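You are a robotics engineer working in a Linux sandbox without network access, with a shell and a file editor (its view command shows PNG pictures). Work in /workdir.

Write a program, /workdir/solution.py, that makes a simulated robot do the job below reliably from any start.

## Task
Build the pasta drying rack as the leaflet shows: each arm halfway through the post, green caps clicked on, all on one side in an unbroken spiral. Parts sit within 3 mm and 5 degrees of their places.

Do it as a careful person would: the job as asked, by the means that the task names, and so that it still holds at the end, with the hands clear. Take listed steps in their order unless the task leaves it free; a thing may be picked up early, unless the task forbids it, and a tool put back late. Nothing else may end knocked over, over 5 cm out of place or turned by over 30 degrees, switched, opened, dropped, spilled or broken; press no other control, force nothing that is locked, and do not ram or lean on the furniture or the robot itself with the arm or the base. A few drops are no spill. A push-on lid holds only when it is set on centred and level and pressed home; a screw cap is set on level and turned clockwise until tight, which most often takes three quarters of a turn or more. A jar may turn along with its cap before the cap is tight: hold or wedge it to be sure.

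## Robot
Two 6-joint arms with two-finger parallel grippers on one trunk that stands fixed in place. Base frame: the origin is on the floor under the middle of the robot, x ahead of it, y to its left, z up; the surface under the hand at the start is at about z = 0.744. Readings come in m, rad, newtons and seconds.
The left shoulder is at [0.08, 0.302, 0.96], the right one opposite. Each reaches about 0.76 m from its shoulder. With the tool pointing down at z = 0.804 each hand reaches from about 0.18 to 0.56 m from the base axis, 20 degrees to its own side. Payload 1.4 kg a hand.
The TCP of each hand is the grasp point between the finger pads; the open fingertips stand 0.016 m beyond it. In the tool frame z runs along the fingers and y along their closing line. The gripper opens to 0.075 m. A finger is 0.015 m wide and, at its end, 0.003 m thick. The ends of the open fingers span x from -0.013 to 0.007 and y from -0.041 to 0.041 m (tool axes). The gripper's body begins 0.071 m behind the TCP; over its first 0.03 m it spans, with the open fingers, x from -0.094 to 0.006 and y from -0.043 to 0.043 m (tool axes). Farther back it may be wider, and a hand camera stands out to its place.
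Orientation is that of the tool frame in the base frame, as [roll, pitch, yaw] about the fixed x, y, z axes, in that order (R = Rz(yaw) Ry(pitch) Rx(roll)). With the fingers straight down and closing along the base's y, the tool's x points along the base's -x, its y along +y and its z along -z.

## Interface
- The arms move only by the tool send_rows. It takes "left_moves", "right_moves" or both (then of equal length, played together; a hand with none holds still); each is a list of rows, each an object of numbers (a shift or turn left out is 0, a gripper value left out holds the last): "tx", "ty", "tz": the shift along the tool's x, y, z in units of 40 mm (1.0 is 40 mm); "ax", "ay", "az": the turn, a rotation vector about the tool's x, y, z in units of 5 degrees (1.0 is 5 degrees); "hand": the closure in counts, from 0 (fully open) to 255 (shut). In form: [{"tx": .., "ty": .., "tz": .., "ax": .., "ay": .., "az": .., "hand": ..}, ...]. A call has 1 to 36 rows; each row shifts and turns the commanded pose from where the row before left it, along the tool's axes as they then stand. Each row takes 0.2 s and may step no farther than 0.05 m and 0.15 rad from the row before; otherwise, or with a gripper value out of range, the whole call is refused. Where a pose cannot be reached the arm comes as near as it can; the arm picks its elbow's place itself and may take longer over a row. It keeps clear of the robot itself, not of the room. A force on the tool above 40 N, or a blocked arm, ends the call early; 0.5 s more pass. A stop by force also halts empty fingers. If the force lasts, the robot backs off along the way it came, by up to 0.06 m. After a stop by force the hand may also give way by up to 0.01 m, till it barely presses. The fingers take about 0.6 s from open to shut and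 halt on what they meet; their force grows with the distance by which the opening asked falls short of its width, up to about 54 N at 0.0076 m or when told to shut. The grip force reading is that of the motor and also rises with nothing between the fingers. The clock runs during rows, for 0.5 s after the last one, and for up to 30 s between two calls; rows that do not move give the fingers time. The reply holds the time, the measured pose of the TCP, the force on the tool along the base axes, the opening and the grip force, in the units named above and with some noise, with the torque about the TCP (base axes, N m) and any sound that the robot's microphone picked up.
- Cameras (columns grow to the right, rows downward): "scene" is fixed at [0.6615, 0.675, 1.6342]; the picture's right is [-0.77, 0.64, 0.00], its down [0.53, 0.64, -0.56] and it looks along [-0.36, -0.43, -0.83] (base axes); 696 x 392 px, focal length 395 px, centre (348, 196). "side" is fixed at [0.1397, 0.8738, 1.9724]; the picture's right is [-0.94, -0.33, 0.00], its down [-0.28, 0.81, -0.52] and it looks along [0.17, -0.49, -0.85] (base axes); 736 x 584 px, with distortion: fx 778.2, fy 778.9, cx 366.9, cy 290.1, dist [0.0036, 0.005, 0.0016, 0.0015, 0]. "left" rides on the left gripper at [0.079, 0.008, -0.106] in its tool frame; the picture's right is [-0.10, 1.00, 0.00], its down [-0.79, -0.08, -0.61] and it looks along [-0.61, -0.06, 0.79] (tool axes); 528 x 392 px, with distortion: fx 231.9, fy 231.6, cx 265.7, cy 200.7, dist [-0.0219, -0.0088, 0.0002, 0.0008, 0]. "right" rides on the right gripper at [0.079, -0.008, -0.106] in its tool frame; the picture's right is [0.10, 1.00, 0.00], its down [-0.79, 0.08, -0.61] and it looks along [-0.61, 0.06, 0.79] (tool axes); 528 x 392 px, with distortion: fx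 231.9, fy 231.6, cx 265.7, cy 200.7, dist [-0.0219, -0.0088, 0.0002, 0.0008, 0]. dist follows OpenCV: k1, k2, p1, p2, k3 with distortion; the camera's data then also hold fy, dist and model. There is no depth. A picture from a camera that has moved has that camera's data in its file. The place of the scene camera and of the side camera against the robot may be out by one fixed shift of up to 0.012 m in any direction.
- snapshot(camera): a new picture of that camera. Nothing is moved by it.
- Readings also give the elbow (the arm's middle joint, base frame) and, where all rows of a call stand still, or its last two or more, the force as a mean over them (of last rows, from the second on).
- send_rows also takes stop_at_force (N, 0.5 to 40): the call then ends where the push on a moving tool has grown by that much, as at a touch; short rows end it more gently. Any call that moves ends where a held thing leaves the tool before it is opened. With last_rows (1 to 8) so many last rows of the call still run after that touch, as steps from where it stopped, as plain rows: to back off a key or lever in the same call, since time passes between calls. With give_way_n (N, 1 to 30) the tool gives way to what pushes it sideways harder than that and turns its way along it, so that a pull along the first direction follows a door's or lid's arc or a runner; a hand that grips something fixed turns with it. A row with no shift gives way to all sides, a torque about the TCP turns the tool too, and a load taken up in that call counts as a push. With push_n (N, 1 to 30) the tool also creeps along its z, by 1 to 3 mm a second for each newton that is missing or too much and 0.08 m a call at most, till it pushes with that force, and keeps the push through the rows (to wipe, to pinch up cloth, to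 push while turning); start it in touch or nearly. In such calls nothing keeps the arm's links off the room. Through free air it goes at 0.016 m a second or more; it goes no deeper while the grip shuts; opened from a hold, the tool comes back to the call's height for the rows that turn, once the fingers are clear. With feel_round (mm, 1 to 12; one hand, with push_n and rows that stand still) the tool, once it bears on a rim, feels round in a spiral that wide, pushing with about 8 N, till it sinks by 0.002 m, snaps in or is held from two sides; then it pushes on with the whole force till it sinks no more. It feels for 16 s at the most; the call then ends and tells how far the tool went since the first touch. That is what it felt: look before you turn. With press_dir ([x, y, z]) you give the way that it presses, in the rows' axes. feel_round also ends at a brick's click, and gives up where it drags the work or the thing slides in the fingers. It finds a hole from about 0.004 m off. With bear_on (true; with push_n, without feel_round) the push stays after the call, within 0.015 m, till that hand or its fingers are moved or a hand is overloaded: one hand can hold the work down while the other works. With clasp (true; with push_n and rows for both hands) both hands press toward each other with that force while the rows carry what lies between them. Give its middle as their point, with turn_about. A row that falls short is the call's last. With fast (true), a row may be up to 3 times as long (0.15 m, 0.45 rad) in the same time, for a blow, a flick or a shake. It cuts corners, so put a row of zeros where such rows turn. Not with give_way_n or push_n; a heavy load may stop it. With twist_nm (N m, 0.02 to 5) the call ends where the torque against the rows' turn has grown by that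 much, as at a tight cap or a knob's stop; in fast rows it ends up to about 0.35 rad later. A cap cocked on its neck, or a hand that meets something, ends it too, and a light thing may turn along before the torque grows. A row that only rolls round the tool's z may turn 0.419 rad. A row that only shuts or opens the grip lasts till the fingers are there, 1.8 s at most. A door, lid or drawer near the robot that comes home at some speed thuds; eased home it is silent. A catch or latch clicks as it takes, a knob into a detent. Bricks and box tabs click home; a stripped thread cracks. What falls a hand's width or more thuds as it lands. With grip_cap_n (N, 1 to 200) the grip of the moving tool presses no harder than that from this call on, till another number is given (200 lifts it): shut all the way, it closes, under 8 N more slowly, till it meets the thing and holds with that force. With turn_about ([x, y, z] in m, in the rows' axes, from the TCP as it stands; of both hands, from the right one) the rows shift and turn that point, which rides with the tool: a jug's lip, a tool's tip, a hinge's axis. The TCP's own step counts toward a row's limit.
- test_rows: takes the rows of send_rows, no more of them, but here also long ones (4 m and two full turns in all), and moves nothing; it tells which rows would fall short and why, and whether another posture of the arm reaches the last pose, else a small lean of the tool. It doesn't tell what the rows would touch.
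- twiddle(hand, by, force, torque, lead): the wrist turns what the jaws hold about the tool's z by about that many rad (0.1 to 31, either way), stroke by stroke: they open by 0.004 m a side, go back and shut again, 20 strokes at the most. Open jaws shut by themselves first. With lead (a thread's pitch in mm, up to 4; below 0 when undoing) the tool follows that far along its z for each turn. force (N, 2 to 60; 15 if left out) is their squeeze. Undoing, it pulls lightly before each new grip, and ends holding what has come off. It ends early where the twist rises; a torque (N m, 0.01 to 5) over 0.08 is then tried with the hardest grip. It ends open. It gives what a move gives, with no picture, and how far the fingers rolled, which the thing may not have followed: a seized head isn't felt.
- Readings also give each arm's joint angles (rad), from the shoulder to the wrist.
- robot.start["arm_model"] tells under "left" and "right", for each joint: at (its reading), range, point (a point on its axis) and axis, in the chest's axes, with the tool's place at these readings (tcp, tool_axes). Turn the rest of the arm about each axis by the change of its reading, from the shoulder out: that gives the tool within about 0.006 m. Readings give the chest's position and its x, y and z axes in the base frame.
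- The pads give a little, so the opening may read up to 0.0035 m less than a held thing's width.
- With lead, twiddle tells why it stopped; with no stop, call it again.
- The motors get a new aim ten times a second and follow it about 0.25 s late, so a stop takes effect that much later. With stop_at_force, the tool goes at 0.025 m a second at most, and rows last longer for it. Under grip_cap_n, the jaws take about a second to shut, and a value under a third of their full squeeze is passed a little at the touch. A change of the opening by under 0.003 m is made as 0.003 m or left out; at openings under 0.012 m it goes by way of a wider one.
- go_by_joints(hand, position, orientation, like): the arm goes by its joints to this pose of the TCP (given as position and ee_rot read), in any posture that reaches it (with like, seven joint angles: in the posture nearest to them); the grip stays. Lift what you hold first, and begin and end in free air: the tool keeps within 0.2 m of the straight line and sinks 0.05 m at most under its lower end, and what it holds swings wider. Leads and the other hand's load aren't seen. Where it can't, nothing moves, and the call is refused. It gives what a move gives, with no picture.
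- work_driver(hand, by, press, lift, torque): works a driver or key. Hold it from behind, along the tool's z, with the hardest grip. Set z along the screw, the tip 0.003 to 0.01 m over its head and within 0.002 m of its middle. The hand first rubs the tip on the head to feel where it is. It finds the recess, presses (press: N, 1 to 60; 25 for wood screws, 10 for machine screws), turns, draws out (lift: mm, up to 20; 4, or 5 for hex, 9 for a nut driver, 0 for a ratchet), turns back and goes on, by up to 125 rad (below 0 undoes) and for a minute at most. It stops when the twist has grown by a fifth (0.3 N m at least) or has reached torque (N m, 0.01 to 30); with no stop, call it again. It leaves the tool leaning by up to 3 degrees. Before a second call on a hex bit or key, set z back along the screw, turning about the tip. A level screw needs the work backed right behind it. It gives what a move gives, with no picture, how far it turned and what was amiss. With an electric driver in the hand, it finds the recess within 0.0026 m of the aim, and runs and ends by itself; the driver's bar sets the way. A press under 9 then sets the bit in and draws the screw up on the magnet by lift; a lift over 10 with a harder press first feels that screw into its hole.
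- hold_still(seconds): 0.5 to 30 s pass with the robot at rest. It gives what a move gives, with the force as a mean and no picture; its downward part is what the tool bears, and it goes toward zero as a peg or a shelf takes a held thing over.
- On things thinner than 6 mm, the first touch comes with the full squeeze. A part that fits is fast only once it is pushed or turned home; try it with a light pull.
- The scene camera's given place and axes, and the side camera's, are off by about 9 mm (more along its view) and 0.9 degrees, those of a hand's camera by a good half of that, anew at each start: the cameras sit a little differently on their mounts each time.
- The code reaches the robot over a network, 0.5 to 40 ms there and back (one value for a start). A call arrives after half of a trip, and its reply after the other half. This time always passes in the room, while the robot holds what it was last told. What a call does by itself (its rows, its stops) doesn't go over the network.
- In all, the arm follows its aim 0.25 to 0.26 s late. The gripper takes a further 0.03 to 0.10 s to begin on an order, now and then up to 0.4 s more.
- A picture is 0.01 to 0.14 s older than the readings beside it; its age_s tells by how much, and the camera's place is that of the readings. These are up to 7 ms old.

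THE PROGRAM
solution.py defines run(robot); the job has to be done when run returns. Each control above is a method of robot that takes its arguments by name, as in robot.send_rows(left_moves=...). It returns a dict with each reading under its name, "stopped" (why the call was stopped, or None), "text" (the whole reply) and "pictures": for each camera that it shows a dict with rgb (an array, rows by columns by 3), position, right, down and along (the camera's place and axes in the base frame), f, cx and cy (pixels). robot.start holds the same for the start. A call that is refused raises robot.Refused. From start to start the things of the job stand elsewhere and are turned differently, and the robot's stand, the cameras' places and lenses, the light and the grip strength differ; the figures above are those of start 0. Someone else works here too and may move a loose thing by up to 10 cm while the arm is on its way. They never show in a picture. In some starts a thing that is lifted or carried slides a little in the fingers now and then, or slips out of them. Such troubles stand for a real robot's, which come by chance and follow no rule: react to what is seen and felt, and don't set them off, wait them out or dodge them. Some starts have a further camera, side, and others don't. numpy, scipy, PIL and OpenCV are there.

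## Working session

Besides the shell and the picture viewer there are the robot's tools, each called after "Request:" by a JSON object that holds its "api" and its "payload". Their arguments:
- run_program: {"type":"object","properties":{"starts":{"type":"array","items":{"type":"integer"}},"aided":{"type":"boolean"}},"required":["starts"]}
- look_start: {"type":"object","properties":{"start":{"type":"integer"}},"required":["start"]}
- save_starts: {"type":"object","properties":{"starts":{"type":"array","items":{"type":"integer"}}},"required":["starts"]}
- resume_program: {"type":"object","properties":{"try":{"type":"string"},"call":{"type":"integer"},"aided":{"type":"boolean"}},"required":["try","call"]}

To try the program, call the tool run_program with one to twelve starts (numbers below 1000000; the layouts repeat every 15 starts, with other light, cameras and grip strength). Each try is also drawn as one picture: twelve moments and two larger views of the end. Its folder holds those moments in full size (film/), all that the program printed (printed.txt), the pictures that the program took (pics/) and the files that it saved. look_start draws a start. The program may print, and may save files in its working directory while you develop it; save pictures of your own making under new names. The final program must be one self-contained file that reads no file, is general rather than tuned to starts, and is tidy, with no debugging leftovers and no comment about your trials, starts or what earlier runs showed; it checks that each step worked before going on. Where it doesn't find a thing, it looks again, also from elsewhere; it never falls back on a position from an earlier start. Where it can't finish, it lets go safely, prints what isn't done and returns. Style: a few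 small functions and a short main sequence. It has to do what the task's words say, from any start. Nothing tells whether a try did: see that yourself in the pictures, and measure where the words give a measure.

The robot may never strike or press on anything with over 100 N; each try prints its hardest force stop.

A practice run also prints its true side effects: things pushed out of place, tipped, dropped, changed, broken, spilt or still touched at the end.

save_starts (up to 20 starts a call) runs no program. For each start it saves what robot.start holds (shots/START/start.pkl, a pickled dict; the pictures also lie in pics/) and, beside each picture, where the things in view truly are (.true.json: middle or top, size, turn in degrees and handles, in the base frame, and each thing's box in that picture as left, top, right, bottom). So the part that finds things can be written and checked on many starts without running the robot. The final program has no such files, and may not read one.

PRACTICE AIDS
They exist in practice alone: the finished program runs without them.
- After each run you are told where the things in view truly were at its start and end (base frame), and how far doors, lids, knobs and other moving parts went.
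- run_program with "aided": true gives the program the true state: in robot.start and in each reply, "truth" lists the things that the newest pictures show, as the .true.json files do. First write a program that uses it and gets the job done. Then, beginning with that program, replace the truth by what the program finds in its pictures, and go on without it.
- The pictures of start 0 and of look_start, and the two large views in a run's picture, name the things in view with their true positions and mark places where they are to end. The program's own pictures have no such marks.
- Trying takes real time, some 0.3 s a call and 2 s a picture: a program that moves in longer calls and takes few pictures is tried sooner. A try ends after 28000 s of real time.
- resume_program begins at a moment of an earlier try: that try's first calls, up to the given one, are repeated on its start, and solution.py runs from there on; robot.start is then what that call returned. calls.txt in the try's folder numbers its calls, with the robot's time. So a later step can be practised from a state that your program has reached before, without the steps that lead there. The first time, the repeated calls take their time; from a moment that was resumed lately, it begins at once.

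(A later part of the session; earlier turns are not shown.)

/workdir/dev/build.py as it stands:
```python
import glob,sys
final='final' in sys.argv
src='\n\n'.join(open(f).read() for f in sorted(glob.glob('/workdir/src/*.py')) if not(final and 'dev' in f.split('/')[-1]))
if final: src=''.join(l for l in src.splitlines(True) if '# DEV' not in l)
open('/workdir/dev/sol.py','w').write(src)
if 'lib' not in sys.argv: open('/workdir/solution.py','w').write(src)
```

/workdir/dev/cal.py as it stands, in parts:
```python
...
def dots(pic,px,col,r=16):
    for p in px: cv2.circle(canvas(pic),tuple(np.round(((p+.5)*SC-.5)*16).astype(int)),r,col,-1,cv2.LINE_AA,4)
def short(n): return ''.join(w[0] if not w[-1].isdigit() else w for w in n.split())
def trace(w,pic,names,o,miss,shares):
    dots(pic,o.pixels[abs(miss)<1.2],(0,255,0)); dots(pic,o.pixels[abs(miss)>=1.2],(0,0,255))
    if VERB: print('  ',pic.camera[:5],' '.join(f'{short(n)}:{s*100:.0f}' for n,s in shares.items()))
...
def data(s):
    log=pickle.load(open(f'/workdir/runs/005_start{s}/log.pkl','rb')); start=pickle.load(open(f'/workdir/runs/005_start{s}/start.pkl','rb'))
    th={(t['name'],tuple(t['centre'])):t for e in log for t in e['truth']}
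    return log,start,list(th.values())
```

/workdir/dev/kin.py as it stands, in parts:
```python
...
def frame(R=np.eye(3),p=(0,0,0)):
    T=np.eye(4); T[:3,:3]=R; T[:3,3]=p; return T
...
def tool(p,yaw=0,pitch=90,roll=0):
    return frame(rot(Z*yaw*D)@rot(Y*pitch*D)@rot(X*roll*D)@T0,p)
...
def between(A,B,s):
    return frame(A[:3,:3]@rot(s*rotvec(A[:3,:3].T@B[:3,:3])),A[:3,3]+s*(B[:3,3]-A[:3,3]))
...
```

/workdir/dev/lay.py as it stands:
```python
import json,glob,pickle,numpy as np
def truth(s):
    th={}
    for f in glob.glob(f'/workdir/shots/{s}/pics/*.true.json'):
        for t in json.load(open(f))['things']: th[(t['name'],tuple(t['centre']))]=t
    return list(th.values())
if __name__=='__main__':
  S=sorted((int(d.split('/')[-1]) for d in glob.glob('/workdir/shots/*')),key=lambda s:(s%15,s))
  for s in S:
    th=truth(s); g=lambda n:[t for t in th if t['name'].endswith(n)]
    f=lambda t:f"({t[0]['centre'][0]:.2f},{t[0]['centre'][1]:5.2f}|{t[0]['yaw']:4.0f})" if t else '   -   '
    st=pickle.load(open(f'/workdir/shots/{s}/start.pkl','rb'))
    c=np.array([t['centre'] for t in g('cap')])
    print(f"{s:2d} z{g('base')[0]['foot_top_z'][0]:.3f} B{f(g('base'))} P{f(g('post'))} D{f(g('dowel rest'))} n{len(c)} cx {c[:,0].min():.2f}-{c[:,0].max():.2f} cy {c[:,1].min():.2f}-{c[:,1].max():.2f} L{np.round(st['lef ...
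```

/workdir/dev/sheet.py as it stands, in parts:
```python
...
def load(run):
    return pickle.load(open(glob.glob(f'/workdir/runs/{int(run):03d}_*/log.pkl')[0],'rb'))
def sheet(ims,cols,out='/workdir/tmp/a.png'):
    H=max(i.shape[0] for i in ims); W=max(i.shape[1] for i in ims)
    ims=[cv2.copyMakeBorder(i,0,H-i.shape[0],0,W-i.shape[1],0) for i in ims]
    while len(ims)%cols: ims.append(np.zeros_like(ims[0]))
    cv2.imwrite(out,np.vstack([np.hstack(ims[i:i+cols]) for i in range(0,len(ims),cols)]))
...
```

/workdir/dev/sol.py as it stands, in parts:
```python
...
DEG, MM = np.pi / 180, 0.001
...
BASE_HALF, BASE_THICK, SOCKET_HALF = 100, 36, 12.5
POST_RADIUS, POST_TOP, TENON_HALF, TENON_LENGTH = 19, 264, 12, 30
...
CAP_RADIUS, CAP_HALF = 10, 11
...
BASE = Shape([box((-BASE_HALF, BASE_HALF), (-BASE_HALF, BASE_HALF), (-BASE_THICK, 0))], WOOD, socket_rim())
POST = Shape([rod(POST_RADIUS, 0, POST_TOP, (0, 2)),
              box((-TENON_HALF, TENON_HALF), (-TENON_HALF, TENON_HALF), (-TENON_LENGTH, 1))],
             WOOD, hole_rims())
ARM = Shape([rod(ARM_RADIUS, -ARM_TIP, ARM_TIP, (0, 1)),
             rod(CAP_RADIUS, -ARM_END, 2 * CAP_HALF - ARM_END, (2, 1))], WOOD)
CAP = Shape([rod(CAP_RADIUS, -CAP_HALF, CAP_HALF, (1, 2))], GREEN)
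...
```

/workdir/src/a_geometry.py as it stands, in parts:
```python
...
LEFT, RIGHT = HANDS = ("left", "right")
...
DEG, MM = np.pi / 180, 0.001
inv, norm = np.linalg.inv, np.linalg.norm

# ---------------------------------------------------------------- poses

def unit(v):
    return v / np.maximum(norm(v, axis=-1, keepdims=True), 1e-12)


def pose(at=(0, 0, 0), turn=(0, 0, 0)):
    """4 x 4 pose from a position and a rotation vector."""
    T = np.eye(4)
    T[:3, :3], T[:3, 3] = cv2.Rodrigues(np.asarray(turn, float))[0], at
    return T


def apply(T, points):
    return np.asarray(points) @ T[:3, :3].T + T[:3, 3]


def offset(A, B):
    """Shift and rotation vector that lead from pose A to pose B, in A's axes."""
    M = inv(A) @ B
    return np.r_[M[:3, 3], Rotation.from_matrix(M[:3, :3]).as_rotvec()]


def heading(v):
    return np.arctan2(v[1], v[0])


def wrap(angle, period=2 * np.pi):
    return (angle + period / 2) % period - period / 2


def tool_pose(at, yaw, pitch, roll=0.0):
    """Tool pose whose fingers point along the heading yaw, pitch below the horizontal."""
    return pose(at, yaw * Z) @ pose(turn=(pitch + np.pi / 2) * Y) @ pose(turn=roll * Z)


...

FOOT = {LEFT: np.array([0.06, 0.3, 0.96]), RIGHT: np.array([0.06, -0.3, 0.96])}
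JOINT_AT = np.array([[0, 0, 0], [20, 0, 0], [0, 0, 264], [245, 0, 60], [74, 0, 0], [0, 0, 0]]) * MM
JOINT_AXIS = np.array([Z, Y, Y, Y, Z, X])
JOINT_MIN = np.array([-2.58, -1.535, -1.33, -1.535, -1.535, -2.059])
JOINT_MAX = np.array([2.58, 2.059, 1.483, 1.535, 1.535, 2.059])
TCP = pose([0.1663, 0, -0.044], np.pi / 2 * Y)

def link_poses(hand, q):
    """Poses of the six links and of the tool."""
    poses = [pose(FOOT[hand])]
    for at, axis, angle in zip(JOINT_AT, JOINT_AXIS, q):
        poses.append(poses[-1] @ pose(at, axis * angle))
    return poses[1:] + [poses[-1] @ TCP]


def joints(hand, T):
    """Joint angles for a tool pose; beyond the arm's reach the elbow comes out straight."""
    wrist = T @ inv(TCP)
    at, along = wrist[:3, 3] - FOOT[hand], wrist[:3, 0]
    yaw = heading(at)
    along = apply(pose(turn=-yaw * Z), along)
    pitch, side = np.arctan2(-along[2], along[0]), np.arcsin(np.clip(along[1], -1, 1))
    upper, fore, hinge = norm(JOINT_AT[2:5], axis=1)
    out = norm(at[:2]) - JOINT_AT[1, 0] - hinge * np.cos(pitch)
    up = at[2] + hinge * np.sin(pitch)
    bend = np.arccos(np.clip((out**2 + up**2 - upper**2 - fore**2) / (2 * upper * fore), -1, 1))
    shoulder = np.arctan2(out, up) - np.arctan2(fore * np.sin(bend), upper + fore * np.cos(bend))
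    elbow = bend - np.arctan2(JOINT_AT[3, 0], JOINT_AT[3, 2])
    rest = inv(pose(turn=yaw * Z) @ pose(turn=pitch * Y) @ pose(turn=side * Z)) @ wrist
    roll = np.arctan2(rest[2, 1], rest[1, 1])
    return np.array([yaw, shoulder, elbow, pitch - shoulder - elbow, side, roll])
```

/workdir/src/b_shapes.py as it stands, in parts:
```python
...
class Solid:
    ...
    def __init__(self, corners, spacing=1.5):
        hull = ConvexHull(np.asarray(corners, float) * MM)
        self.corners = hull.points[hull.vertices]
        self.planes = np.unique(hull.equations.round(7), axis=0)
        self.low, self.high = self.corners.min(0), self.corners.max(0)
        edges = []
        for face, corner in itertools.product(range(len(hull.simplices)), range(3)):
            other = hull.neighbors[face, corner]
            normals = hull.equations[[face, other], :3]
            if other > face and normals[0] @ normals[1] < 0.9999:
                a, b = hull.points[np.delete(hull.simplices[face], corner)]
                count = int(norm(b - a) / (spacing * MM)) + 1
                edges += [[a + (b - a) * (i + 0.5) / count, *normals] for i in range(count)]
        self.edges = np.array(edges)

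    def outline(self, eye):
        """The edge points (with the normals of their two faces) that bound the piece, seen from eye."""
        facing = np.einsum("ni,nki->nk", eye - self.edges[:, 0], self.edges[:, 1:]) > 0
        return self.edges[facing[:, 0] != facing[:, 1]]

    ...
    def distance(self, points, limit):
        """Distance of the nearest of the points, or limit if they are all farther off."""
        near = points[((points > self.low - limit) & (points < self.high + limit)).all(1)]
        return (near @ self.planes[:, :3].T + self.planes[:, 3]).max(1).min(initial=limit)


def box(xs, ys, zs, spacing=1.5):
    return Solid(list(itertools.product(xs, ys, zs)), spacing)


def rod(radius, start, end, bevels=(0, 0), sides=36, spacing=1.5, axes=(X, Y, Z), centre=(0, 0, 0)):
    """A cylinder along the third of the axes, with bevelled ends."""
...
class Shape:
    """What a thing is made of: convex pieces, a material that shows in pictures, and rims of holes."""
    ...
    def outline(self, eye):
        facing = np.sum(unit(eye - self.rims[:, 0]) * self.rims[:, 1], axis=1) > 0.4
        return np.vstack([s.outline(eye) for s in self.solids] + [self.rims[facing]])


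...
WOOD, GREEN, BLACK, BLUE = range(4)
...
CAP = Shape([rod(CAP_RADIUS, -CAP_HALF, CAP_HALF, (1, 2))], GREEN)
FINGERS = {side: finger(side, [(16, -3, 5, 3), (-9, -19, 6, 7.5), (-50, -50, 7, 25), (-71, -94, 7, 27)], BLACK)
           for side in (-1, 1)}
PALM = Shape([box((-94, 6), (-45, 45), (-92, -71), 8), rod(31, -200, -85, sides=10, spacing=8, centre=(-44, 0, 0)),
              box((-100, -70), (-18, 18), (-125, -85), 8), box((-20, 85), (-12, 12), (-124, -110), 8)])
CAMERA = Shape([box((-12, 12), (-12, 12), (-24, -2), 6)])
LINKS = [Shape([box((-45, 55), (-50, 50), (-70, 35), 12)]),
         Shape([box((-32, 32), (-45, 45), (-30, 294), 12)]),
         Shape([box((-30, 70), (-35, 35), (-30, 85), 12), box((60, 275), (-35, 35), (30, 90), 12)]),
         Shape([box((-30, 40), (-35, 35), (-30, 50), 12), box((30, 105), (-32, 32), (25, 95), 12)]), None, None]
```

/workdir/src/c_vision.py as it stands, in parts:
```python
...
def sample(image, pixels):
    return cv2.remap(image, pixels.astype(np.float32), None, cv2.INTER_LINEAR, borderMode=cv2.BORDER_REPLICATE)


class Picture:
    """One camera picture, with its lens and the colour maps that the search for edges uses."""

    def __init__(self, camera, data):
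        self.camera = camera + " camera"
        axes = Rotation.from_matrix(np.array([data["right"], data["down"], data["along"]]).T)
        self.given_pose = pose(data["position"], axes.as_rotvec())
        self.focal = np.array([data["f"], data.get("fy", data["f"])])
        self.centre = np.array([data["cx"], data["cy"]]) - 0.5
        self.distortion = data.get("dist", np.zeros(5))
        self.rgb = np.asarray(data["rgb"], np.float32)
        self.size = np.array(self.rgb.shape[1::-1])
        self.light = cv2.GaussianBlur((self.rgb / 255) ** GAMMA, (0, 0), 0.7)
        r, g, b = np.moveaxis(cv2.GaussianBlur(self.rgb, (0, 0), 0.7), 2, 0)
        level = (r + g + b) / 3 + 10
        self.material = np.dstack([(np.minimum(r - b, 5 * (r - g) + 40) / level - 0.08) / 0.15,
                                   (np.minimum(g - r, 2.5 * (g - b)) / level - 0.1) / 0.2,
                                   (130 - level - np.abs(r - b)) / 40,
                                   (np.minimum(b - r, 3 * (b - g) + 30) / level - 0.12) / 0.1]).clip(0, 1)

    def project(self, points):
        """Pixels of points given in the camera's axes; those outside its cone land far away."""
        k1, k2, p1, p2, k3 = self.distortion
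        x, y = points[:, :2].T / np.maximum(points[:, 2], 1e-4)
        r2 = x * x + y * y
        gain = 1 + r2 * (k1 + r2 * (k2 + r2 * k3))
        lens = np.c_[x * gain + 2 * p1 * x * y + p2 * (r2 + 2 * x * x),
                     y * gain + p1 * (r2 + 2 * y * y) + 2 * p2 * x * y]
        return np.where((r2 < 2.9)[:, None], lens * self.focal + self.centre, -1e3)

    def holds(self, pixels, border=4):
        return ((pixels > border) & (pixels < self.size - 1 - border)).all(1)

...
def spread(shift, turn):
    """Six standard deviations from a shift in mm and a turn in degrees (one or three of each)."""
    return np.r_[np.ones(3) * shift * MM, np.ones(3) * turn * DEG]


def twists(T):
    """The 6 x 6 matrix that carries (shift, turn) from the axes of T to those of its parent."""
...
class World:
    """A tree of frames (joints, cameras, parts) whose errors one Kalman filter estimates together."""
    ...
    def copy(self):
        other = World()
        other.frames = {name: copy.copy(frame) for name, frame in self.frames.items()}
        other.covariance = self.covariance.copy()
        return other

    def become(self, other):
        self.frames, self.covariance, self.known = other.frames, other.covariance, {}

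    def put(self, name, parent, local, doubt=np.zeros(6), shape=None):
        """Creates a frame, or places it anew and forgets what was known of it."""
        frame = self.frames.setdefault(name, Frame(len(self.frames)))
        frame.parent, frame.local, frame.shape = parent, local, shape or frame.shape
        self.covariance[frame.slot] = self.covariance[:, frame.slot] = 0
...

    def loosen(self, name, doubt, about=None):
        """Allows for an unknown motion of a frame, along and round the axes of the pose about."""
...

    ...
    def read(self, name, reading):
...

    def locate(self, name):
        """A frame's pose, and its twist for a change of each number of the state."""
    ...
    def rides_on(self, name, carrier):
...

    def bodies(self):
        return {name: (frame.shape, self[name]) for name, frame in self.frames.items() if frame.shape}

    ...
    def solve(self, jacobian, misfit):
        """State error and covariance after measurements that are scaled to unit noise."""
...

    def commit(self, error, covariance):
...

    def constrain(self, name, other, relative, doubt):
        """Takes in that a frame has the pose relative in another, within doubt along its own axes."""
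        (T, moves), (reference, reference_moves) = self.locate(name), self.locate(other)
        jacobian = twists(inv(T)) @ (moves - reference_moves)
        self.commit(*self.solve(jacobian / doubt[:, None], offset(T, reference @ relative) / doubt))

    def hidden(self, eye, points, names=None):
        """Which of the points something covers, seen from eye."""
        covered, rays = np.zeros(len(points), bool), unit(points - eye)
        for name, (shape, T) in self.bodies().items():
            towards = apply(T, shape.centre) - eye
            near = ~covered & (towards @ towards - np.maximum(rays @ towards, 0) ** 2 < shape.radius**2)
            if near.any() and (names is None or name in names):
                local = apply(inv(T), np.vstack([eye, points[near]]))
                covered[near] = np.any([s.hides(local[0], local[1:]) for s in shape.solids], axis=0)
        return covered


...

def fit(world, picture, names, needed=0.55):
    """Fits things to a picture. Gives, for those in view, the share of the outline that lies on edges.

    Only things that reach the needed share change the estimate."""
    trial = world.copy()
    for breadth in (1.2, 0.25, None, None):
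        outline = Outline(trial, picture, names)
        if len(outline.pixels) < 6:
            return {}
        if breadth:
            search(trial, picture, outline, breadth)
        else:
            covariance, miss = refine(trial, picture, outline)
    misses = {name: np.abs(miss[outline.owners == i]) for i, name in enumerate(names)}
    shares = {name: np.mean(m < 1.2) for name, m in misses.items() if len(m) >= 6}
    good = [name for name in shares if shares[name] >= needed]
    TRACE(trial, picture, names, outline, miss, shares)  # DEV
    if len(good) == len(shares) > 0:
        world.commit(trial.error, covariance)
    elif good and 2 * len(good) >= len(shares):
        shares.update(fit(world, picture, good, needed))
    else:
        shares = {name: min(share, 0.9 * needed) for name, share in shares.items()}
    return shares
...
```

```bash
cd /workdir && python3 - <<'E'
s=open('src/a_geometry.py').read()
i=s.index('def link_poses')
s=s[:i]+'''def link_poses(foot, q):
    """Poses of the six links and of the tool."""
    poses = [foot]
    for at, axis, angle in zip(JOINT_AT, JOINT_AXIS, q):
        poses.append(poses[-1] @ pose(at, axis * angle))
    return poses[1:] + [poses[-1] @ TCP]


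def joints(foot, T):
    """Joint angles for a tool pose; beyond the arm's reach the elbow comes out straight."""
    wrist = inv(foot) @ T @ inv(TCP)
    at, along = wrist[:3, 3], wrist[:3, 0]
'''+s[s.index('    yaw = heading(at)'):]
s=s.replace('FOOT = {LEFT: np.array([0.06, 0.3, 0.96]), RIGHT: np.array([0.06, -0.3, 0.96])}','FOOT = {LEFT: pose([0.06, 0.3, 0.96]), RIGHT: pose([0.06, -0.3, 0.96])}')
s=s.replace('''def heading(v):''','''def between(A, B, share):
    return A @ pose(*(share * offset(A, B)).reshape(2, 3))


def heading(v):''')
s=s.replace("[-2.58, -1.535, -1.33,","[-2.58, -1.535, -1.15,")
open('src/a_geometry.py','w').write(s)

s=open('src/c_vision.py').read()
a=s.index('        r, g, b = np.moveaxis'); b=s.index('    def project')
s=s[:a]+'''        level, warmth, green = hues(cv2.GaussianBlur(self.rgb, (0, 0), 0.8))
        self.material = np.dstack([(warmth - cast - 0.06) / 0.18, (green - 0.045) / 0.1, (140 - level) / 50,
                                   np.minimum(cast - warmth - 0.09, 0.16 - green) / 0.1]).clip(0, 1)

'''+s[b:]
s=s.replace('def __init__(self, camera, data):','def __init__(self, camera, data, cast=0.0):')
s=s.replace('''class Picture:''','''def hues(rgb):
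    """Brightness, red against blue, and green against both."""
    r, g, b = np.moveaxis(rgb, 2, 0)
    level = (r + g + b) / 3 + 10
    return level, (r - b) / level, (g - (r + b) / 2) / level


def colour_cast(data):
    """How much too warm a camera's colours are, going by the blue of the table."""
    warmth = hues(cv2.blur(np.asarray(data["rgb"], np.float32), (7, 7)))[1]
    return float(np.clip(np.percentile(warmth, 3) + 0.31, -0.15, 0.1))


class Picture:''')
a=s.index('    def constrain'); b=s.index('    def hidden')
s=s[:a]+'''    def constrain(self, name, other, wanted, doubt, about):
        """Takes in that a frame has the wanted pose against another, within doubt along the axes of about."""
        (T, moves), other_moves = self.locate(name), self.locate(other)[1]
        jacobian = twists(inv(about)) @ (moves - other_moves)
        self.commit(*self.solve(jacobian / doubt[:, None], offset(about, wanted @ inv(T) @ about) / doubt))

'''+s[b:]
s=s.replace('def hidden(self, eye, points, names=None):','def hidden(self, eye, points):').replace('for name, (shape, T) in self.bodies().items():\n            towards','for shape, T in self.bodies().values():\n            towards').replace('if near.any() and (names is None or name in names):','if near.any():')
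s=s.replace('''    def bodies(self):
        return {name: (frame.shape, self[name]) for name, frame in self.frames.items() if frame.shape}''','''    def bodies(self, carrier=None):
        return {name: (frame.shape, self[name]) for name, frame in self.frames.items()
                if frame.shape and self.rides_on(name, carrier)}

    def parts(self, carrier=None):
        return [name for name, (shape, _) in self.bodies(carrier).items() if shape.material in (WOOD, GREEN)]''')
s=s.replace('def fit(world, picture, names, needed=0.55):','def fit(world, picture, names, needed=0.5, breadths=(1.2, 0.25)):').replace('for breadth in (1.2, 0.25, None, None):','for breadth in (*breadths, None, None):').replace('fit(world, picture, good, needed))','fit(world, picture, good, needed, breadths))')
open('src/c_vision.py','w').write(s)
s=open('src/b_shapes.py').read()
s=s.replace('''FINGERS =''','''POST_REST = Shape([box((-90, 90), (-27, 27), (0, 8), 6)]
                  + [box((x - 8, x + 8), (-27, 27), (8, 22), 6) for x in (-70, 70)])
ARM_REST = Shape([box((-95, 95), (-126, 126), (0, 8), 6)]
                 + [box((x - 8, x + 8), (-126, 126), (8, 14), 6) for x in (-70, 70)])
TRUNK = Shape([box((-150, 125), (-400, 400), (830, 895), 20), rod(35, 895, 1600, sides=8, spacing=20)])
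FINGERS =''')
open('src/b_shapes.py','w').write(s)
E
cat > src/d_armmodel.py <<'E'
# ---------------------------------------------------------------- the robot's true shape

JOINT_DOUBT = np.array([0.3, 0.8, 0.3, 2.2, 2.2, 2.2])
SAG = np.array([0, 0.9, 0.55, 3.0, 6.7, 0]) * DEG
STICTION = np.array([0.17, 0.36, 0.3, 0.24, 0.22, 0.27]) * DEG
BACKLASH = 0.12 * DEG


def tool_reading(reply, hand):
    return pose(reply[hand + "_position"], Rotation.from_euler("xyz", reply[hand + "_ee_rot"]).as_rotvec())


def sag(q):
    """How far each joint bends under the hand's weight."""
    *links, tool = link_poses(pose(), q)
    levers = np.array([T[:3, 3] for T in links]) - apply(tool, [-0.044, 0, -0.09])
    axes = np.array([T[:3, :3] @ axis for T, axis in zip(links, JOINT_AXIS)])
    return SAG * (levers[:, 1] * axes[:, 0] - levers[:, 0] * axes[:, 1])


class Limb:
    """One robot arm in the world: its motors' angles, bent by sag, backlash and the estimated errors."""

    def __init__(self, world, hand, reading, camera_pose):
        self.world, self.hand, self.aim, self.aim_known = world, hand, reading, False
        self.q, self.slack, self.width = joints(FOOT[hand], reading), 0.0, 0.075
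        self.mount = inv(reading) @ camera_pose
        self.links = [f"{hand} link {i}" for i in range(6)]
        world.put(hand + " foot", None, FOOT[hand], spread((8, 8, 5), (0.4, 1.4, 0.3)))
        for i, parent in enumerate([hand + " foot"] + self.links[:-1]):
            world.put(self.links[i], parent, pose(), spread(0, JOINT_AXIS[i] * JOINT_DOUBT[i]), LINKS[i])
        world.put(hand, self.links[-1], TCP, shape=PALM)
        world.put(hand + " camera", hand, self.mount, spread(3, 0.4), CAMERA)
        for side, shape in FINGERS.items():
            world.put(f"{hand} finger {side}", hand, pose(), shape=shape)
        self.follow(reading)
        world.constrain(hand, None, reading, spread(6, 5), reading)

    def follow(self, reading):
        """Takes in a new reading of the tool's pose; the farther the arm went, the less its fine error holds."""
        q = joints(FOOT[self.hand], reading)
        self.slack = np.clip(self.slack - 0.5 * (q[0] - self.q[0]), -BACKLASH, BACKLASH)
        for name, at, axis, angle in zip(self.links, JOINT_AT, JOINT_AXIS, q + sag(q) + self.slack * np.eye(6)[0]):
            self.world.read(name, pose(at, axis * angle))
        open_fingers(self.world, self.hand, self.width)
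        moved = min(np.abs(q - self.q).max() / (8 * DEG), 1)
        if moved == 1:
            self.world.put(self.hand, self.links[-1], TCP)
        self.world.loosen(self.hand, spread(0.3, 0.08) * np.sqrt(moved))
        self.world.loosen(self.hand, spread(0, 0.06 * Z) * moved**0.25, about=FOOT[self.hand])
        self.q = q

    def offsets(self):
        return np.array([cv2.Rodrigues(self.world.frames[name].local[:3, :3])[0][:, 0] @ axis
                         for name, axis in zip(self.links, JOINT_AXIS)])

    def angles(self, T):
        """The motors' angles that truly bring the tool to this pose."""
        q = joints(self.world[self.hand + " foot"], T @ inv(self.world.frames[self.hand].local) @ TCP)
        return q - self.offsets() - sag(q)

    def poses(self, q):
        """The true poses of links and tool at these angles of the motors."""
        return link_poses(self.world[self.hand + " foot"], q + self.offsets() + sag(q))


def open_fingers(world, hand, width):
    for side in FINGERS:
        world.read(f"{hand} finger {side}", pose(side * width / 2 * Y))
E
cat > src/e_find.py <<'E'
# ---------------------------------------------------------------- finding things on the table

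CELL = 0.005
GRID = np.dstack(np.meshgrid(np.arange(0, 1, CELL), np.arange(-0.8, 0.85, CELL), indexing="ij"))
NOWHERE = pose([-50, 0, 0])


def grown(mask, metres):
    return cv2.distanceTransform(np.uint8(~mask), cv2.DIST_L2, 5) * CELL <= metres


def cells(points):
    index = np.rint((points[..., :2] - GRID[0, 0]) / CELL).astype(int)
    return tuple(np.clip(index, 0, np.array(GRID.shape[:2]) - 1).T)


def footprint(bodies, corner=GRID[0, 0], size=GRID.shape[:2]):
    """The cells that these bodies cover, seen from above."""
    mask = np.zeros(size, np.uint8)
    for shape, T in bodies:
        for solid in shape.solids:
            points = (apply(T, solid.corners)[:, :2] - corner)[:, ::-1] / CELL
            cv2.fillConvexPoly(mask, cv2.convexHull(np.int32(np.rint(points * 8))), 1, shift=3)
    return mask > 0


def from_above(world, picture, height):
    """The picture's materials laid onto a level plane over the table, and the cells that it shows."""
    points = np.c_[GRID.reshape(-1, 2), np.full(GRID.size // 2, world["table"][2, 3] + height)]
    camera = world[picture.camera]
    pixels = picture.project(apply(inv(camera), points))
    seen = picture.holds(pixels)
    seen[seen] = ~world.hidden(camera[:3, 3], points[seen])
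    seen = seen.reshape(GRID.shape[:2])
    return sample(picture.material, pixels.reshape(GRID.shape)) * seen[..., None], seen


def likely_spots(view, bodies, material, turns):
    """The places where the footprint of these bodies shows in its material, with bare table round it."""
    materials, seen = view
    half = int(max(norm(apply(T, shape.points)[:, :2], axis=1).max() for shape, T in bodies) / CELL) + 7
    scores = []
    for turn in turns:
        inner = footprint([(shape, pose(turn=turn * Z) @ T) for shape, T in bodies], -half * CELL, (2 * half + 1,) * 2)
        band = grown(inner, 0.026) & ~grown(inner, 0.011)
        filled, bare = (cv2.filter2D(materials[..., kind] + np.float32(unseen) * ~seen, -1, mask / mask.sum())
                        for kind, unseen, mask in ((material, 0.3, inner), (BLUE, 0.4, band)))
        scores.append((filled + 0.6 * bare) * (filled > 0.6) * (bare > 0.3))
    turn, score, spots = np.argmax(scores, axis=0), np.max(scores, axis=0), []
    while score.max() > 0 and len(spots) < 2:
        cell = np.unravel_index(score.argmax(), score.shape)
        spots.append(pose([*GRID[cell], 0], turns[turn[cell]] * Z))
        score[norm(GRID - GRID[cell], axis=2) < 0.04] = 0
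    return spots


def find(world, picture, name, stances, turns):
    """Looks all over a picture for a thing that rests on the table in one of these stances."""
    cleared = world.copy()
    cleared.put(name, "table", NOWHERE @ stances[0])
    bodies, parts = [(shape, inv(cleared["table"] @ NOWHERE) @ T) for shape, T in cleared.bodies(name).values()], world.parts(name)
    view = from_above(cleared, picture, np.mean([apply(T, shape.centre)[2] for shape, T in bodies]))
    best, best_share = None, 0.65
    for spot, stance in itertools.product(likely_spots(view, bodies, world.frames[parts[0]].shape.material, turns), stances):
        trial = cleared.copy()
        trial.put(name, "table", spot @ stance)
        trial.loosen(name, spread((12, 12, 0), 4 * Z), about=spot)
        shares = fit(trial, picture, parts)
        share = np.mean([shares.get(part, 0) * min(1, 1.25 * in_view(trial, picture, part)) for part in parts])
        LOG('   find', name, spot[:2, 3], round(share, 2))  # DEV
        if share > best_share:
            best, best_share = trial, share
    if best:
        settled = world.copy()
        settled.put(name, "table", best.frames[name].local)
        settled.loosen(name, spread((100, 100, 0), 30 * Z * (len(turns) > 1)), about=pose(best[name][:3, 3]))
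        as_seen = settled[picture.camera] @ inv(best[picture.camera]) @ best[name]
        settled.constrain(name, picture.camera, as_seen, spread(8, 4), as_seen)
        if max(fit(settled, picture, parts, breadths=(0.5, 0.2)).values(), default=0) > 0.6:
            world.become(settled)
            return True
    return False


def in_view(world, picture, name):
    """The share of a thing's outline that lies in the picture and is not covered by other things."""
    camera, others = world[picture.camera], world.copy()
    others.put(name, None, NOWHERE)
    points = apply(world[name], world.frames[name].shape.outline(apply(inv(world[name]), camera[:3, 3]))[::4, 0])
    return np.mean(picture.holds(picture.project(apply(inv(camera), points))) & ~others.hidden(camera[:3, 3], points))


class Terrain:
    """Where the table is bare, and how high unknown things may stand where it is not."""

    def __init__(self):
        self.bare = np.zeros(GRID.shape[:2], bool)
        self.inland = self.height = np.zeros(GRID.shape[:2])

    def add(self, world, picture):
        blue = from_above(world, picture, 0)[0][..., BLUE] > 0.5
        self.bare |= grown(~grown(~blue, 0.006), 0.006)
        self.bare |= grown(footprint(world.bodies("table").values()), 0.015)
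        _, patches, stats, _ = cv2.connectedComponentsWithStats(np.uint8(self.bare))
        largest = patches == 1 + stats[1:, cv2.CC_STAT_AREA].argmax()
        table = cv2.fillConvexPoly(np.uint8(largest), cv2.convexHull(cv2.findNonZero(np.uint8(largest))), 1)
        self.inland = cv2.distanceTransform(table, cv2.DIST_L2, 5) * CELL
        unknown = np.maximum.accumulate(table, axis=0) & ~self.bare
        depth = cv2.distanceTransform(np.uint8(unknown), cv2.DIST_L2, 5) * CELL
        self.height = cv2.dilate(np.clip(3 * (depth - 0.011), 0, 0.27), np.ones((7, 7)))
E
cat > src/f_plan.py <<'E'
# ---------------------------------------------------------------- keeping clear

LEVERS = np.array([0.55, 0.55, 0.45, 0.3, 0.25, 0.2])
ROOMY = 0.04


def leeway(q):
    """The angle that the tightest joint has left to its limit."""
    return min((q - JOINT_MIN).min(), (JOINT_MAX - q).min())


def span(a, b):
    """Roughly how far hand and load travel between two sets of joint angles."""
    return norm((a - b) * LEVERS, axis=-1)


class Group:
    """Bodies that are tested for their distance from others together."""

    def __init__(self, bodies):
        self.bodies = [(shape, inv(T), apply(T, shape.centre)) for shape, T in bodies]
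        self.points = [apply(T, shape.points) for shape, T in bodies]
        self.centres = np.array([centre for _, _, centre in self.bodies]).reshape(-1, 3)
        self.radii = np.array([shape.radius for shape, _ in bodies])

    def gap(self, other, limit):
        near = norm(self.centres[:, None] - other.centres, axis=2) < self.radii[:, None] + other.radii + limit
        for first, second, pairs in ((self, other, near), (other, self, near.T)):
            for i in np.flatnonzero(pairs.any(1)):
                shape, to_body, _ = first.bodies[i]
                points = apply(to_body, np.vstack(list(itertools.compress(second.points, pairs[i]))))
                limit = min(solid.distance(points, limit) for solid in shape.solids)
        return limit


class Space:
    """The room that one arm has, with what it holds, among everything else."""

    def __init__(self, limb, terrain, width=None, without=(), world=None):
        world = (world or limb.world).copy()
        open_fingers(world, limb.hand, limb.width if width is None else width)
        bodies = {name: body for name, body in world.bodies().items() if name not in without}
        riders = [name for name in bodies if world.rides_on(name, limb.hand)]
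        own, scene = world.bodies(limb.hand + " foot"), list(world.bodies("table")) + world.parts()
        self.limb, self.ground = limb, terrain.height + world["table"][2, 3]
        self.riders = [(bodies[name][0], inv(world[limb.hand]) @ bodies[name][1]) for name in riders]
        self.things = Group([body for name, body in bodies.items() if name in scene and name not in own])
        self.robot = Group([body for name, body in bodies.items() if name not in scene and name not in own])

    def clearance(self, q):
        """The least distance between the arm at these joint angles and anything else."""
        if leeway(q) < 0:
            return leeway(q) - ROOMY
        *links, tool = self.limb.poses(q)
        hand, links = [(shape, tool @ T) for shape, T in self.riders], list(zip(LINKS, links))
        arm = Group(hand + links[2:4])
        points = np.vstack(arm.points)
        gap = arm.gap(self.things, (points[:, 2] - self.ground[cells(points)]).min(initial=ROOMY))
        gap = arm.gap(self.robot, gap + 0.015) - 0.015
        return Group(hand).gap(Group(links[:2]), gap + 0.015) - 0.015

    def merit(self, *poses):
        """How well the arm can take these tool poses; above 0 if it can without touching anything."""
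        angles = [self.limb.angles(T) for T in poses]
        slack = 0.15 * min(map(leeway, angles))
        return slack - ROOMY if slack < 0 else min(slack, *map(self.clearance, angles))

    def route(self, goal):
        """Joint angles to pass on a clear way to the goal, found by growing trees from both ends."""
        ends = np.array([self.limb.q, goal])
        least = np.array([self.clearance(q) for q in ends]) - 0.002

        def reach(a, b):
            share, last = 0.0, a
            while True:
                q = a + (b - a) * share
                gap = self.clearance(q)
                if gap < min(0.02, *(least + 0.1 * span(q, ends))):
                    return last
                if share == 1:
                    return b
                share, last = min(1, share + max(0.8 * gap, 0.006) / max(span(a, b), 1e-6)), q

        trees, random = [[[ends[0]]], [[ends[1]]]], np.random.default_rng(0)
        for turn in range(400):
            target = ends[1] if turn == 0 else np.clip(random.normal(ends[turn % 2], 0.5), JOINT_MIN, JOINT_MAX)
            for tree in trees[::-1 if turn % 2 else 1]:
                branch = min(tree, key=lambda path: span(path[-1], target))
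                target = reach(branch[-1], target)
                tree.append(branch + [target])
            if trees[0][-1][-1] is trees[1][-1][-1]:
                return shortened(trees[0][-1] + trees[1][-1][::-1], reach)
        raise Setback(f"the {self.limb.hand} arm finds no clear way")


def shortened(path, reach):
    """Cuts the corners of a path wherever the way is clear."""
    for _ in range(2):
        rest = [a + (b - a) * share for a, b in zip(path, path[1:]) for share in (0.33, 0.67, 1) if span(a, b) > 0]
        path = path[:1]
        while rest:
            far = next(i for i in reversed(range(len(rest))) if i == 0 or reach(path[-1], rest[i]) is rest[i])
            path, rest = path + [rest[far]], rest[far + 1:]
        path.reverse()
    return path
E
python3 - <<'E'
s=open('/workdir/src/a_geometry.py').read()
s=s.replace('''

# ---------------------------------------------------------------- poses''','''def LOG(*args): pass  # DEV


class Setback(Exception):
    """A step did not work out."""


# ---------------------------------------------------------------- poses''',1)
open('/workdir/src/a_geometry.py','w').write(s)
s=open('/workdir/src/b_shapes.py').read()
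s=s.replace('''        near = points[((points > self.low - limit) & (points < self.high + limit)).all(1)]
''','''        x, y, z = np.abs(points - self.middle).T < (self.half + max(limit, 0))[:, None]
        near = points[x & y & z]
''').replace('''        self.low, self.high = self.corners.min(0), self.corners.max(0)
''','''        self.middle, self.half = (self.corners.min(0) + self.corners.max(0)) / 2, np.ptp(self.corners, axis=0) / 2
''')
open('/workdir/src/b_shapes.py','w').write(s)
E
head -20 src/a_geometry.py; python3 dev/build.py lib; cat runs/005_start13/calls.txt | head -5 | cut -c1-200
```

```text
"""Builds the pasta drying rack: post into the base, six arms through the post, a cap on each."""
import copy
import functools
import itertools

import cv2
import numpy as np
from scipy.spatial import ConvexHull
from scipy.spatial.transform import Rotation

LEFT, RIGHT = HANDS = ("left", "right")
X, Y, Z = np.eye(3)
DEG, MM = np.pi / 180, 0.001
inv, norm = np.linalg.inv, np.linalg.norm
def LOG(*args): pass  # DEV


class Setback(Exception):
    """A step did not work out."""

1 2.2 s send_rows
2 2.2 s snapshot
3 3.3 s send_rows
4 3.3 s snapshot
5 4.6 s send_rows
```

```bash
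cd /workdir && python3 - <<'E'
s=open('src/c_vision.py').read()
s=s.replace("elif good and 2 * len(good) >= len(shares):","elif sum(len(misses[name]) for name in good) > 0.35 * len(miss):")
open('src/c_vision.py','w').write(s)
E
cat > src/g_rig.py <<'E'
# ---------------------------------------------------------------- moving and looking

ARMS, CAPS = [f"arm {k}" for k in range(6)], [f"cap {k}" for k in range(6)]
LYING = pose(turn=np.pi / 2 * Y)


def row(A, B):
    step = offset(A, B) / np.repeat([0.04, 5 * DEG], 3)
    return dict(zip(("tx", "ty", "tz", "ax", "ay", "az"), step.tolist()))


def paced(hand, path, speed):
    """Joint angles, one set for each row, along a finely divided path; it starts and ends gently."""
    tools = [link_poses(FOOT[hand], q)[-1] for q in path]
    steps = np.array([norm(offset(A, B).reshape(2, 3), axis=1) for A, B in zip(tools, tools[1:])])
    done = np.r_[0, np.cumsum((steps / [0.2 * speed, 0.62 * speed]).max(1) + 1e-6)]
    index = np.arange(1, int(done[-1] + min(done[-1], 2)) + 2)
    share = np.cumsum(np.minimum(np.minimum(index, index[::-1]), 3))
    return np.array([np.interp(done[-1] * share / share[-1], done, angles) for angles in np.transpose(path)]).T


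class Rig:
    """The robot, together with what it knows of itself and of the things on the table."""

    def __init__(self, robot):
        self.robot, self.reply, self.world, self.terrain = robot, robot.start, World(), Terrain()
        self.casts, self.limbs = {}, {}
        for camera, data in robot.start["pictures"].items():
            self.casts[camera], given = colour_cast(data), Picture(camera, data).given_pose
            if camera in HANDS:
                self.limbs[camera] = Limb(self.world, camera, tool_reading(robot.start, camera), given)
            else:
                self.world.put(camera + " camera", None, given, spread(10, 0.7))
        self.world.put("trunk", None, pose(), shape=TRUNK)
        self.world.put("table", None, pose(0.742 * Z), spread(8 * Z, 0))
        for name, shape in {"base": BASE, "post": POST, "post rest": POST_REST, "arm rest": ARM_REST,
                            **dict.fromkeys(CAPS, CAP)}.items():
            self.world.put(name, "table", NOWHERE, shape=shape)
        for i, name in enumerate(ARMS):
            place = pose(np.array([4, 45 * (2.5 - i), 20]) * MM) @ LYING
            self.world.put(name, "arm rest", place, spread((0.3, 0.5, 2), (0.3, 0.1, 0)), ARM)

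    def take_in(self, reply):
        self.reply = reply
        for hand, limb in self.limbs.items():
            limb.width = reply[hand + "_grip_width"]
            limb.follow(tool_reading(reply, hand))

    def send(self, hand, rows, **options):
        """Plays rows; tells whether they ran to their end."""
        self.take_in(self.robot.send_rows(**{hand + "_moves": rows}, **options))
        complete = not self.reply["stopped"] and "out of reach" not in self.reply["text"]
        if not complete or "push_n" in options:
            self.limbs[hand].aim, self.limbs[hand].aim_known = tool_reading(self.reply, hand), False
        return complete

    def drive(self, hand, aims, **options):
        """Sends the motors through these sets of angles."""
        limb = self.limbs[hand]
        for first in range(0, len(aims), 36):
            tools = [limb.aim] + [link_poses(FOOT[hand], q)[-1] for q in aims[first:first + 36]]
            limb.aim = tools[-1]
            if not self.send(hand, list(map(row, tools, tools[1:])), **options):
                raise Setback(f"the {hand} arm was stopped on its way")

    def follow(self, hand, path, **options):
        """Drives along a path of joint angles, leading each joint by what its friction holds it back."""
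        limb = self.limbs[hand]
        lead, aims = joints(FOOT[hand], limb.aim) - limb.q, []
        for before, q in zip([limb.q, *path], path):
            lead = np.clip(lead + 4 * (q - before), -STICTION, STICTION)
            aims.append(q + lead)
        self.drive(hand, aims, **options)

    def space(self, hand, **options):
        return Space(self.limbs[hand], self.terrain, **options)

    def travel(self, hand, T):
        """Brings the tool to a pose by a way that keeps clear of everything."""
        limb = self.limbs[hand]
        if not limb.aim_known:
            limb.aim, limb.aim_known = tool_reading(self.reply, hand), True
            self.take_in(self.robot.go_by_joints(hand=hand, position=list(self.reply[hand + "_position"]),
                                                 orientation=list(self.reply[hand + "_ee_rot"])))
        route = self.space(hand).route(limb.angles(T))
        self.follow(hand, np.vstack([paced(hand, np.linspace(a, b, 20), 0.21) for a, b in zip(route, route[1:])]))

    def glide(self, hand, *poses, speed=0.08, **options):
        """Moves the tool through these poses on straight lines."""
        limb, poses = self.limbs[hand], [self.world[hand], *poses]
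        path = [limb.angles(between(A, B, share)) for A, B in zip(poses, poses[1:]) for share in np.linspace(0, 1, 12)]
        if min(map(leeway, path)) < -0.03:
            raise Setback(f"the {hand} arm cannot reach that far")
        self.follow(hand, paced(hand, np.array(path) + limb.q - path[0], speed), **options)

    def settle(self, hand, T, point=None, tolerance=0.4 * MM):
        """Nudges the tool until a point that it carries is where it would be with the tool at T."""
        limb = self.limbs[hand]
        point = np.zeros(3) if point is None else apply(inv(T), point)
        for _ in range(7):
            error = norm(apply(self.world[hand], point) - apply(T, point))
            LOG('   settle', hand, round(error / MM, 2))  # DEV
            miss = limb.angles(T) - limb.angles(self.world[hand])
            if error < tolerance and np.abs(miss).max() < 0.5 * DEG:
                break
            if span(miss, 0) > 0.012:
                self.glide(hand, T, speed=0.05)
                continue
            lead, way = joints(FOOT[hand], limb.aim) - limb.q, np.clip(miss / (0.06 * DEG), -1, 1)
            lead = np.where(lead * way > 0.7 * STICTION * way**2, lead * (0.7 + 0.3 * abs(way)), 0.7 * STICTION * way)
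            self.drive(hand, [limb.q + miss + lead] * 2)

    def grip(self, hand, width):
        """Opens or shuts the fingers; gives the opening that they come to."""
        closure = {"hand": float(np.clip(255 * (1 - width / 0.075), 0, 255))}
        self.send(hand, [closure, closure])
        return self.limbs[hand].width

    def picture(self, camera):
        picture = Picture(camera, self.robot.snapshot(camera=camera)["pictures"][camera], self.casts[camera])
        if camera in HANDS:
            self.limbs[camera].follow(picture.given_pose @ inv(self.limbs[camera].mount))
        return picture

    def see(self, camera, names=None):
        """Takes a picture and fits things to it; gives those that are where they were expected."""
        shares = fit(self.world, self.picture(camera), names or self.world.parts())
        return {name for name, share in shares.items() if share >= 0.5}

    def look_from(self, hand, points, distances=(0.17, 0.24), axis=np.zeros(3), earlier=()):
        """Takes the hand's camera where it sees these points and adds most to the earlier eyes' knowledge across the axis."""
        limb, space, target = self.limbs[hand], self.space(hand), np.mean(points, axis=0)
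        others = self.world.copy()
        others.put(hand + " foot", None, NOWHERE)
        views = []
        for distance, yaw, pitch, aside in itertools.product(distances, range(-140, 141, 20), (0, 20, 40, 58, 74), (-25, 0, 25)):
            gaze = tool_pose(target, yaw * DEG, pitch * DEG) @ pose(-distance * Z)
            T = gaze @ pose(turn=aside * DEG * X) @ pose(turn=16 * DEG * Y) @ pose(-limb.mount[:3, 3])
            q = limb.angles(T)
            if leeway(q) > 0.08:
                rays = np.array([gaze[:3, 3], *earlier]) - target
                knowledge = sum((np.eye(3) - np.outer(unit(ray), unit(ray))) / (ray @ ray) for ray in rays)
                doubt = np.sqrt(np.trace(inv(knowledge + 1e3 * np.outer(axis, axis) + 8 * np.eye(3))))
                views.append((doubt + 0.05 * span(q, limb.q) + 0.0004 * abs(aside), gaze[:3, 3], T))
        for _, eye, T in sorted(views, key=lambda view: view[0]):
            if not others.hidden(eye, points + unit(eye - points) * 0.016).any() and space.merit(T) > 0.012:
                self.travel(hand, T)
                return eye
        raise Setback(f"the {hand} camera finds no view")
E
cat > src/h_survey.py <<'E'
# ---------------------------------------------------------------- the survey

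def end_for_end(stances):
    return [pose(turn=turn * Z) @ stance for stance in stances for turn in (0, np.pi)]


def lying_post(height, rolls):
    return end_for_end([pose(height * MM * Z) @ LYING @ pose((TENON_LENGTH - POST_TOP) / 2 * MM * Z, roll * DEG * Z)
                        for roll in rolls])


HALF_TURN = np.arange(0, 180, 4) * DEG
AS_LAID_OUT = {"arm rest": (end_for_end([pose()]), HALF_TURN),
               "base": ([pose(BASE_THICK * MM * Z)], HALF_TURN[:23]),
               "post": (lying_post(33, (0, 90)), HALF_TURN),
               **dict.fromkeys(CAPS, ([pose(CAP_HALF * MM * Z)], [0]))}
SIDE = {LEFT: 1, RIGHT: -1}
LOOKOUTS = [(0, 0.27, 1.08, 72), (-25, 0.4, 1.1, 60), (10, 0.42, 1.08, 62), (-40, 0.3, 1.04, 80),
            (30, 0.28, 1.04, 80), (-10, 0.48, 1.02, 66)]


def lookout(hand, outward, reach, height, pitch):
    """A tool pose high over the table, turned outward from straight ahead."""
    yaw = SIDE[hand] * outward * DEG
    return tool_pose(FOOT[hand][:3, 3] * [1, 1, 0] + [reach * np.cos(yaw), reach * np.sin(yaw), height], yaw, pitch * DEG)


def park(rig, hand):
    rig.travel(hand, lookout(hand, 20, 0.23, 1.06, 76))


def missing(world, names):
    return [name for name in names if world[name][0, 3] < -1]


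def study(rig, picture, wanted):
    """Sets a picture's camera by the things already known, then looks in it for the missing ones."""
    world = rig.world
    for name in missing(world, wanted):
        if name not in CAPS or name == missing(world, CAPS)[0]:
            find(world, picture, name, *wanted[name])
    shares = fit(world, picture, world.parts())
    if max(shares.values(), default=0) >= 0.5:
        rig.terrain.add(world, picture)


def survey(rig, wanted, least_views=0):
    """Looks from more and more places until the wanted things are found."""
    for hand in HANDS:
        park(rig, hand)
    for camera in sorted(rig.casts, reverse=True):
        study(rig, rig.picture(camera), wanted)
    for count, (place, hand) in enumerate(itertools.product(LOOKOUTS, HANDS)):
        if count >= least_views and not missing(rig.world, wanted):
            return
        if rig.space(hand).merit(lookout(hand, *place)) > 0.01:
            rig.travel(hand, lookout(hand, *place))
            study(rig, rig.picture(hand), wanted)
    if missing(rig.world, wanted):
        raise Setback("not found: " + ", ".join(missing(rig.world, wanted)))
E
python3 dev/build.py lib; cd dev; cat > t7.py <<'E'
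from cal import *
import cal,types
from lay import truth
cal.VERB=False
def errors(w,th):
    out={}
    for n in w.parts():
        if w[n][0,3]<-1: out[n]=None; continue
        c=apply(w[n],w.frames[n].shape.centre); T=[t for t in th if t['name'].endswith(n.split()[0])]
        if not T: continue
        t=min(T,key=lambda t:norm(c-t['centre'])); a=0
        if n=='base': a=wrap(heading(w[n][:3,0])-t['yaw']*DEG,np.pi/2)/DEG
        elif n[0]!='c': a=wrap(heading(w[n][:3,2])-(t['yaw']+90)*DEG)/DEG
        out[n]=np.r_[(c-t['centre'])/MM,a]
    return out
if __name__=='__main__':
  print([round(leeway(joints(FOOT[LEFT],lookout(LEFT,*p))),2).item() for p in LOOKOUTS+[(20, 0.23, 1.06, 76)]])
  ims=[]
  for s in eval(sys.argv[1]):
    t=time.time(); st=pickle.load(open(f'/workdir/shots/{s}/start.pkl','rb')); th=truth(s)
    rig=Rig(types.SimpleNamespace(start=st)); m=[]
    for c in sorted(rig.casts,reverse=True):
        p=Picture(c,st['pictures'][c],rig.casts[c]); study(rig,p,AS_LAID_OUT); m.append(''.join(short(n)[0] for n in missing(rig.world,AS_LAID_OUT)))
    e=errors(rig.world,th); v=np.array([x for x in e.values() if x is not None]); med=np.median(v,axis=0)
    print(s,round(time.time()-t),m,med.round(0),{n:(x-med).round(0) for n,x in e.items() if x is not None and abs(x-med).max()>9 and not(n[0]=='a' and abs(x-med)[1]>30 and abs(x[3])<5)},'roll',int(abs(rig.world['post'][2,0])>.7))
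E
python3 t7.py "[0,30,1,31,2,3,18,4,5,80,6,7,8,9,10,11,12,13,28,14]"
```

```text
[0.12, 0.25, 0.25, 0.13, 0.14, 0.24, 0.11]
0 7 ['ab', '', '', ''] [-1.  2. -2. -0.] {} roll 0
30 7 ['ab', '', '', ''] [ 2. -3. -4. -0.] {} roll 0
1 11 ['pcc', 'p', 'p', ''] [ 6. -6. -2.  0.] {} roll 0
31 7 ['a', '', '', ''] [ 1.  0. -5.  0.] {} roll 0
2 6 ['c', '', '', ''] [ 2. -3. -1.  0.] {} roll 0
3 8 ['ap', 'a', '', ''] [-0. -0. -5.  0.] {} roll 0
18 6 ['', '', '', ''] [-0. -1.  0. -0.] {} roll 0
4 5 ['', '', '', ''] [ 3. -3. -1.  0.] {} roll 0
5 6 ['', '', '', ''] [ 6. -8. -7.  0.] {'post': array([ 168., -946.,    0.,   91.]), 'cap 0': array([ 1., 10.,  0., -0.]), 'cap 2': array([-1.,  9.,  0., -0.]), 'cap 3': array([ 3.,  9.,  0., -0.]), 'cap 4': array([ 1.,  9.,  0., -0.])} roll 1
80 8 ['p', 'p', 'p', 'p'] [ 2. -2. -4.  0.] {} roll 0
6 6 ['p', '', '', ''] [ 2.  1. -1. -0.] {} roll 0
7 5 ['', '', '', ''] [ 6. -5. -2.  0.] {} roll 0
8 6 ['p', '', '', ''] [ 1.  2. -4.  0.] {} roll 0
9 7 ['pccccc', '', '', ''] [-3. -3.  1.  0.] {} roll 0
10 7 ['p', '', '', ''] [-0. -4. -2.  0.] {} roll 0
11 6 ['', '', '', ''] [ 1. -0.  4.  0.] {} roll 0
12 6 ['', '', '', ''] [ 7.  5. -4.  0.] {} roll 0
13 7 ['bpc', '', '', ''] [ 2. -3. -5. -0.] {} roll 0
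28 6 ['', '', '', ''] [-3. -2.  3. -0.] {} roll 0
14 5 ['', '', '', ''] [-2. -4. -5. -0.] {} roll 0
```

```bash
cd /workdir/dev; cat > t8.py <<'E'
from t7 import *
sol.TRACE=lambda *a:0
sol.LOG=lambda *a:print(*a) if 'post' in a else 0
ims=[]
for s in (5,80):
    st=pickle.load(open(f'/workdir/shots/{s}/start.pkl','rb')); rig=Rig(types.SimpleNamespace(start=st)); w=rig.world; P=[]
    for c in sorted(rig.casts,reverse=True):
        print(s,c); p=Picture(c,st['pictures'][c],rig.casts[c]); study(rig,p,AS_LAID_OUT); P.append(p)
    t=[t for t in truth(s) if t['name']=='post rest'][0]; w.put('post rest','table',pose([*t['centre'][:2],0],(t['yaw']+90)*DEG*Z))
    for p in (P[0],P[1],P[3]):
        for n in('post rest','arm rest'): dots(p,p.project(apply(inv(w[p.camera])@w[n],w.frames[n].shape.points)),(0,255,255),20)
        ims.append(cv2.resize(p.draw,None,fx=620/p.draw.shape[1],fy=620/p.draw.shape[1],interpolation=cv2.INTER_AREA))
sheet(ims,3)
E
python3 t8.py
```

```text
5 sideTraceback (most recent call last):
  File "/workdir/dev/t8.py", line 8, in <module>
    print(s,c); p=Picture(c,st['pictures'][c],rig.casts[c]); study(rig,p,AS_LAID_OUT); P.append(p)
                                                             ~~~~~^^^^^^^^^^^^^^^^^^^
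  File "/workdir/dev/sol.py", line 1037, in study
    find(world, picture, name, *wanted[name])
    ~~~~^^^^^^^^^^^^^^^^^^^^^^^^^^^^^^^^^^^^^
  File "/workdir/dev/sol.py", line 696, in find
    LOG('   find', name, spot[:2, 3], round(share, 2))  # DEV
    ~~~^^^^^^^^^^^^^^^^^^^^^^^^^^^^^^^^^^^^^^^^^^^^^^^
  File "/workdir/dev/t8.py", line 3, in <lambda>
    sol.LOG=lambda *a:print(*a) if 'post' in a else 0
                                   ^^^^^^^^^^^
ValueError: The truth value of an array with more than one element is ambiguous. Use a.any() or a.all()
```

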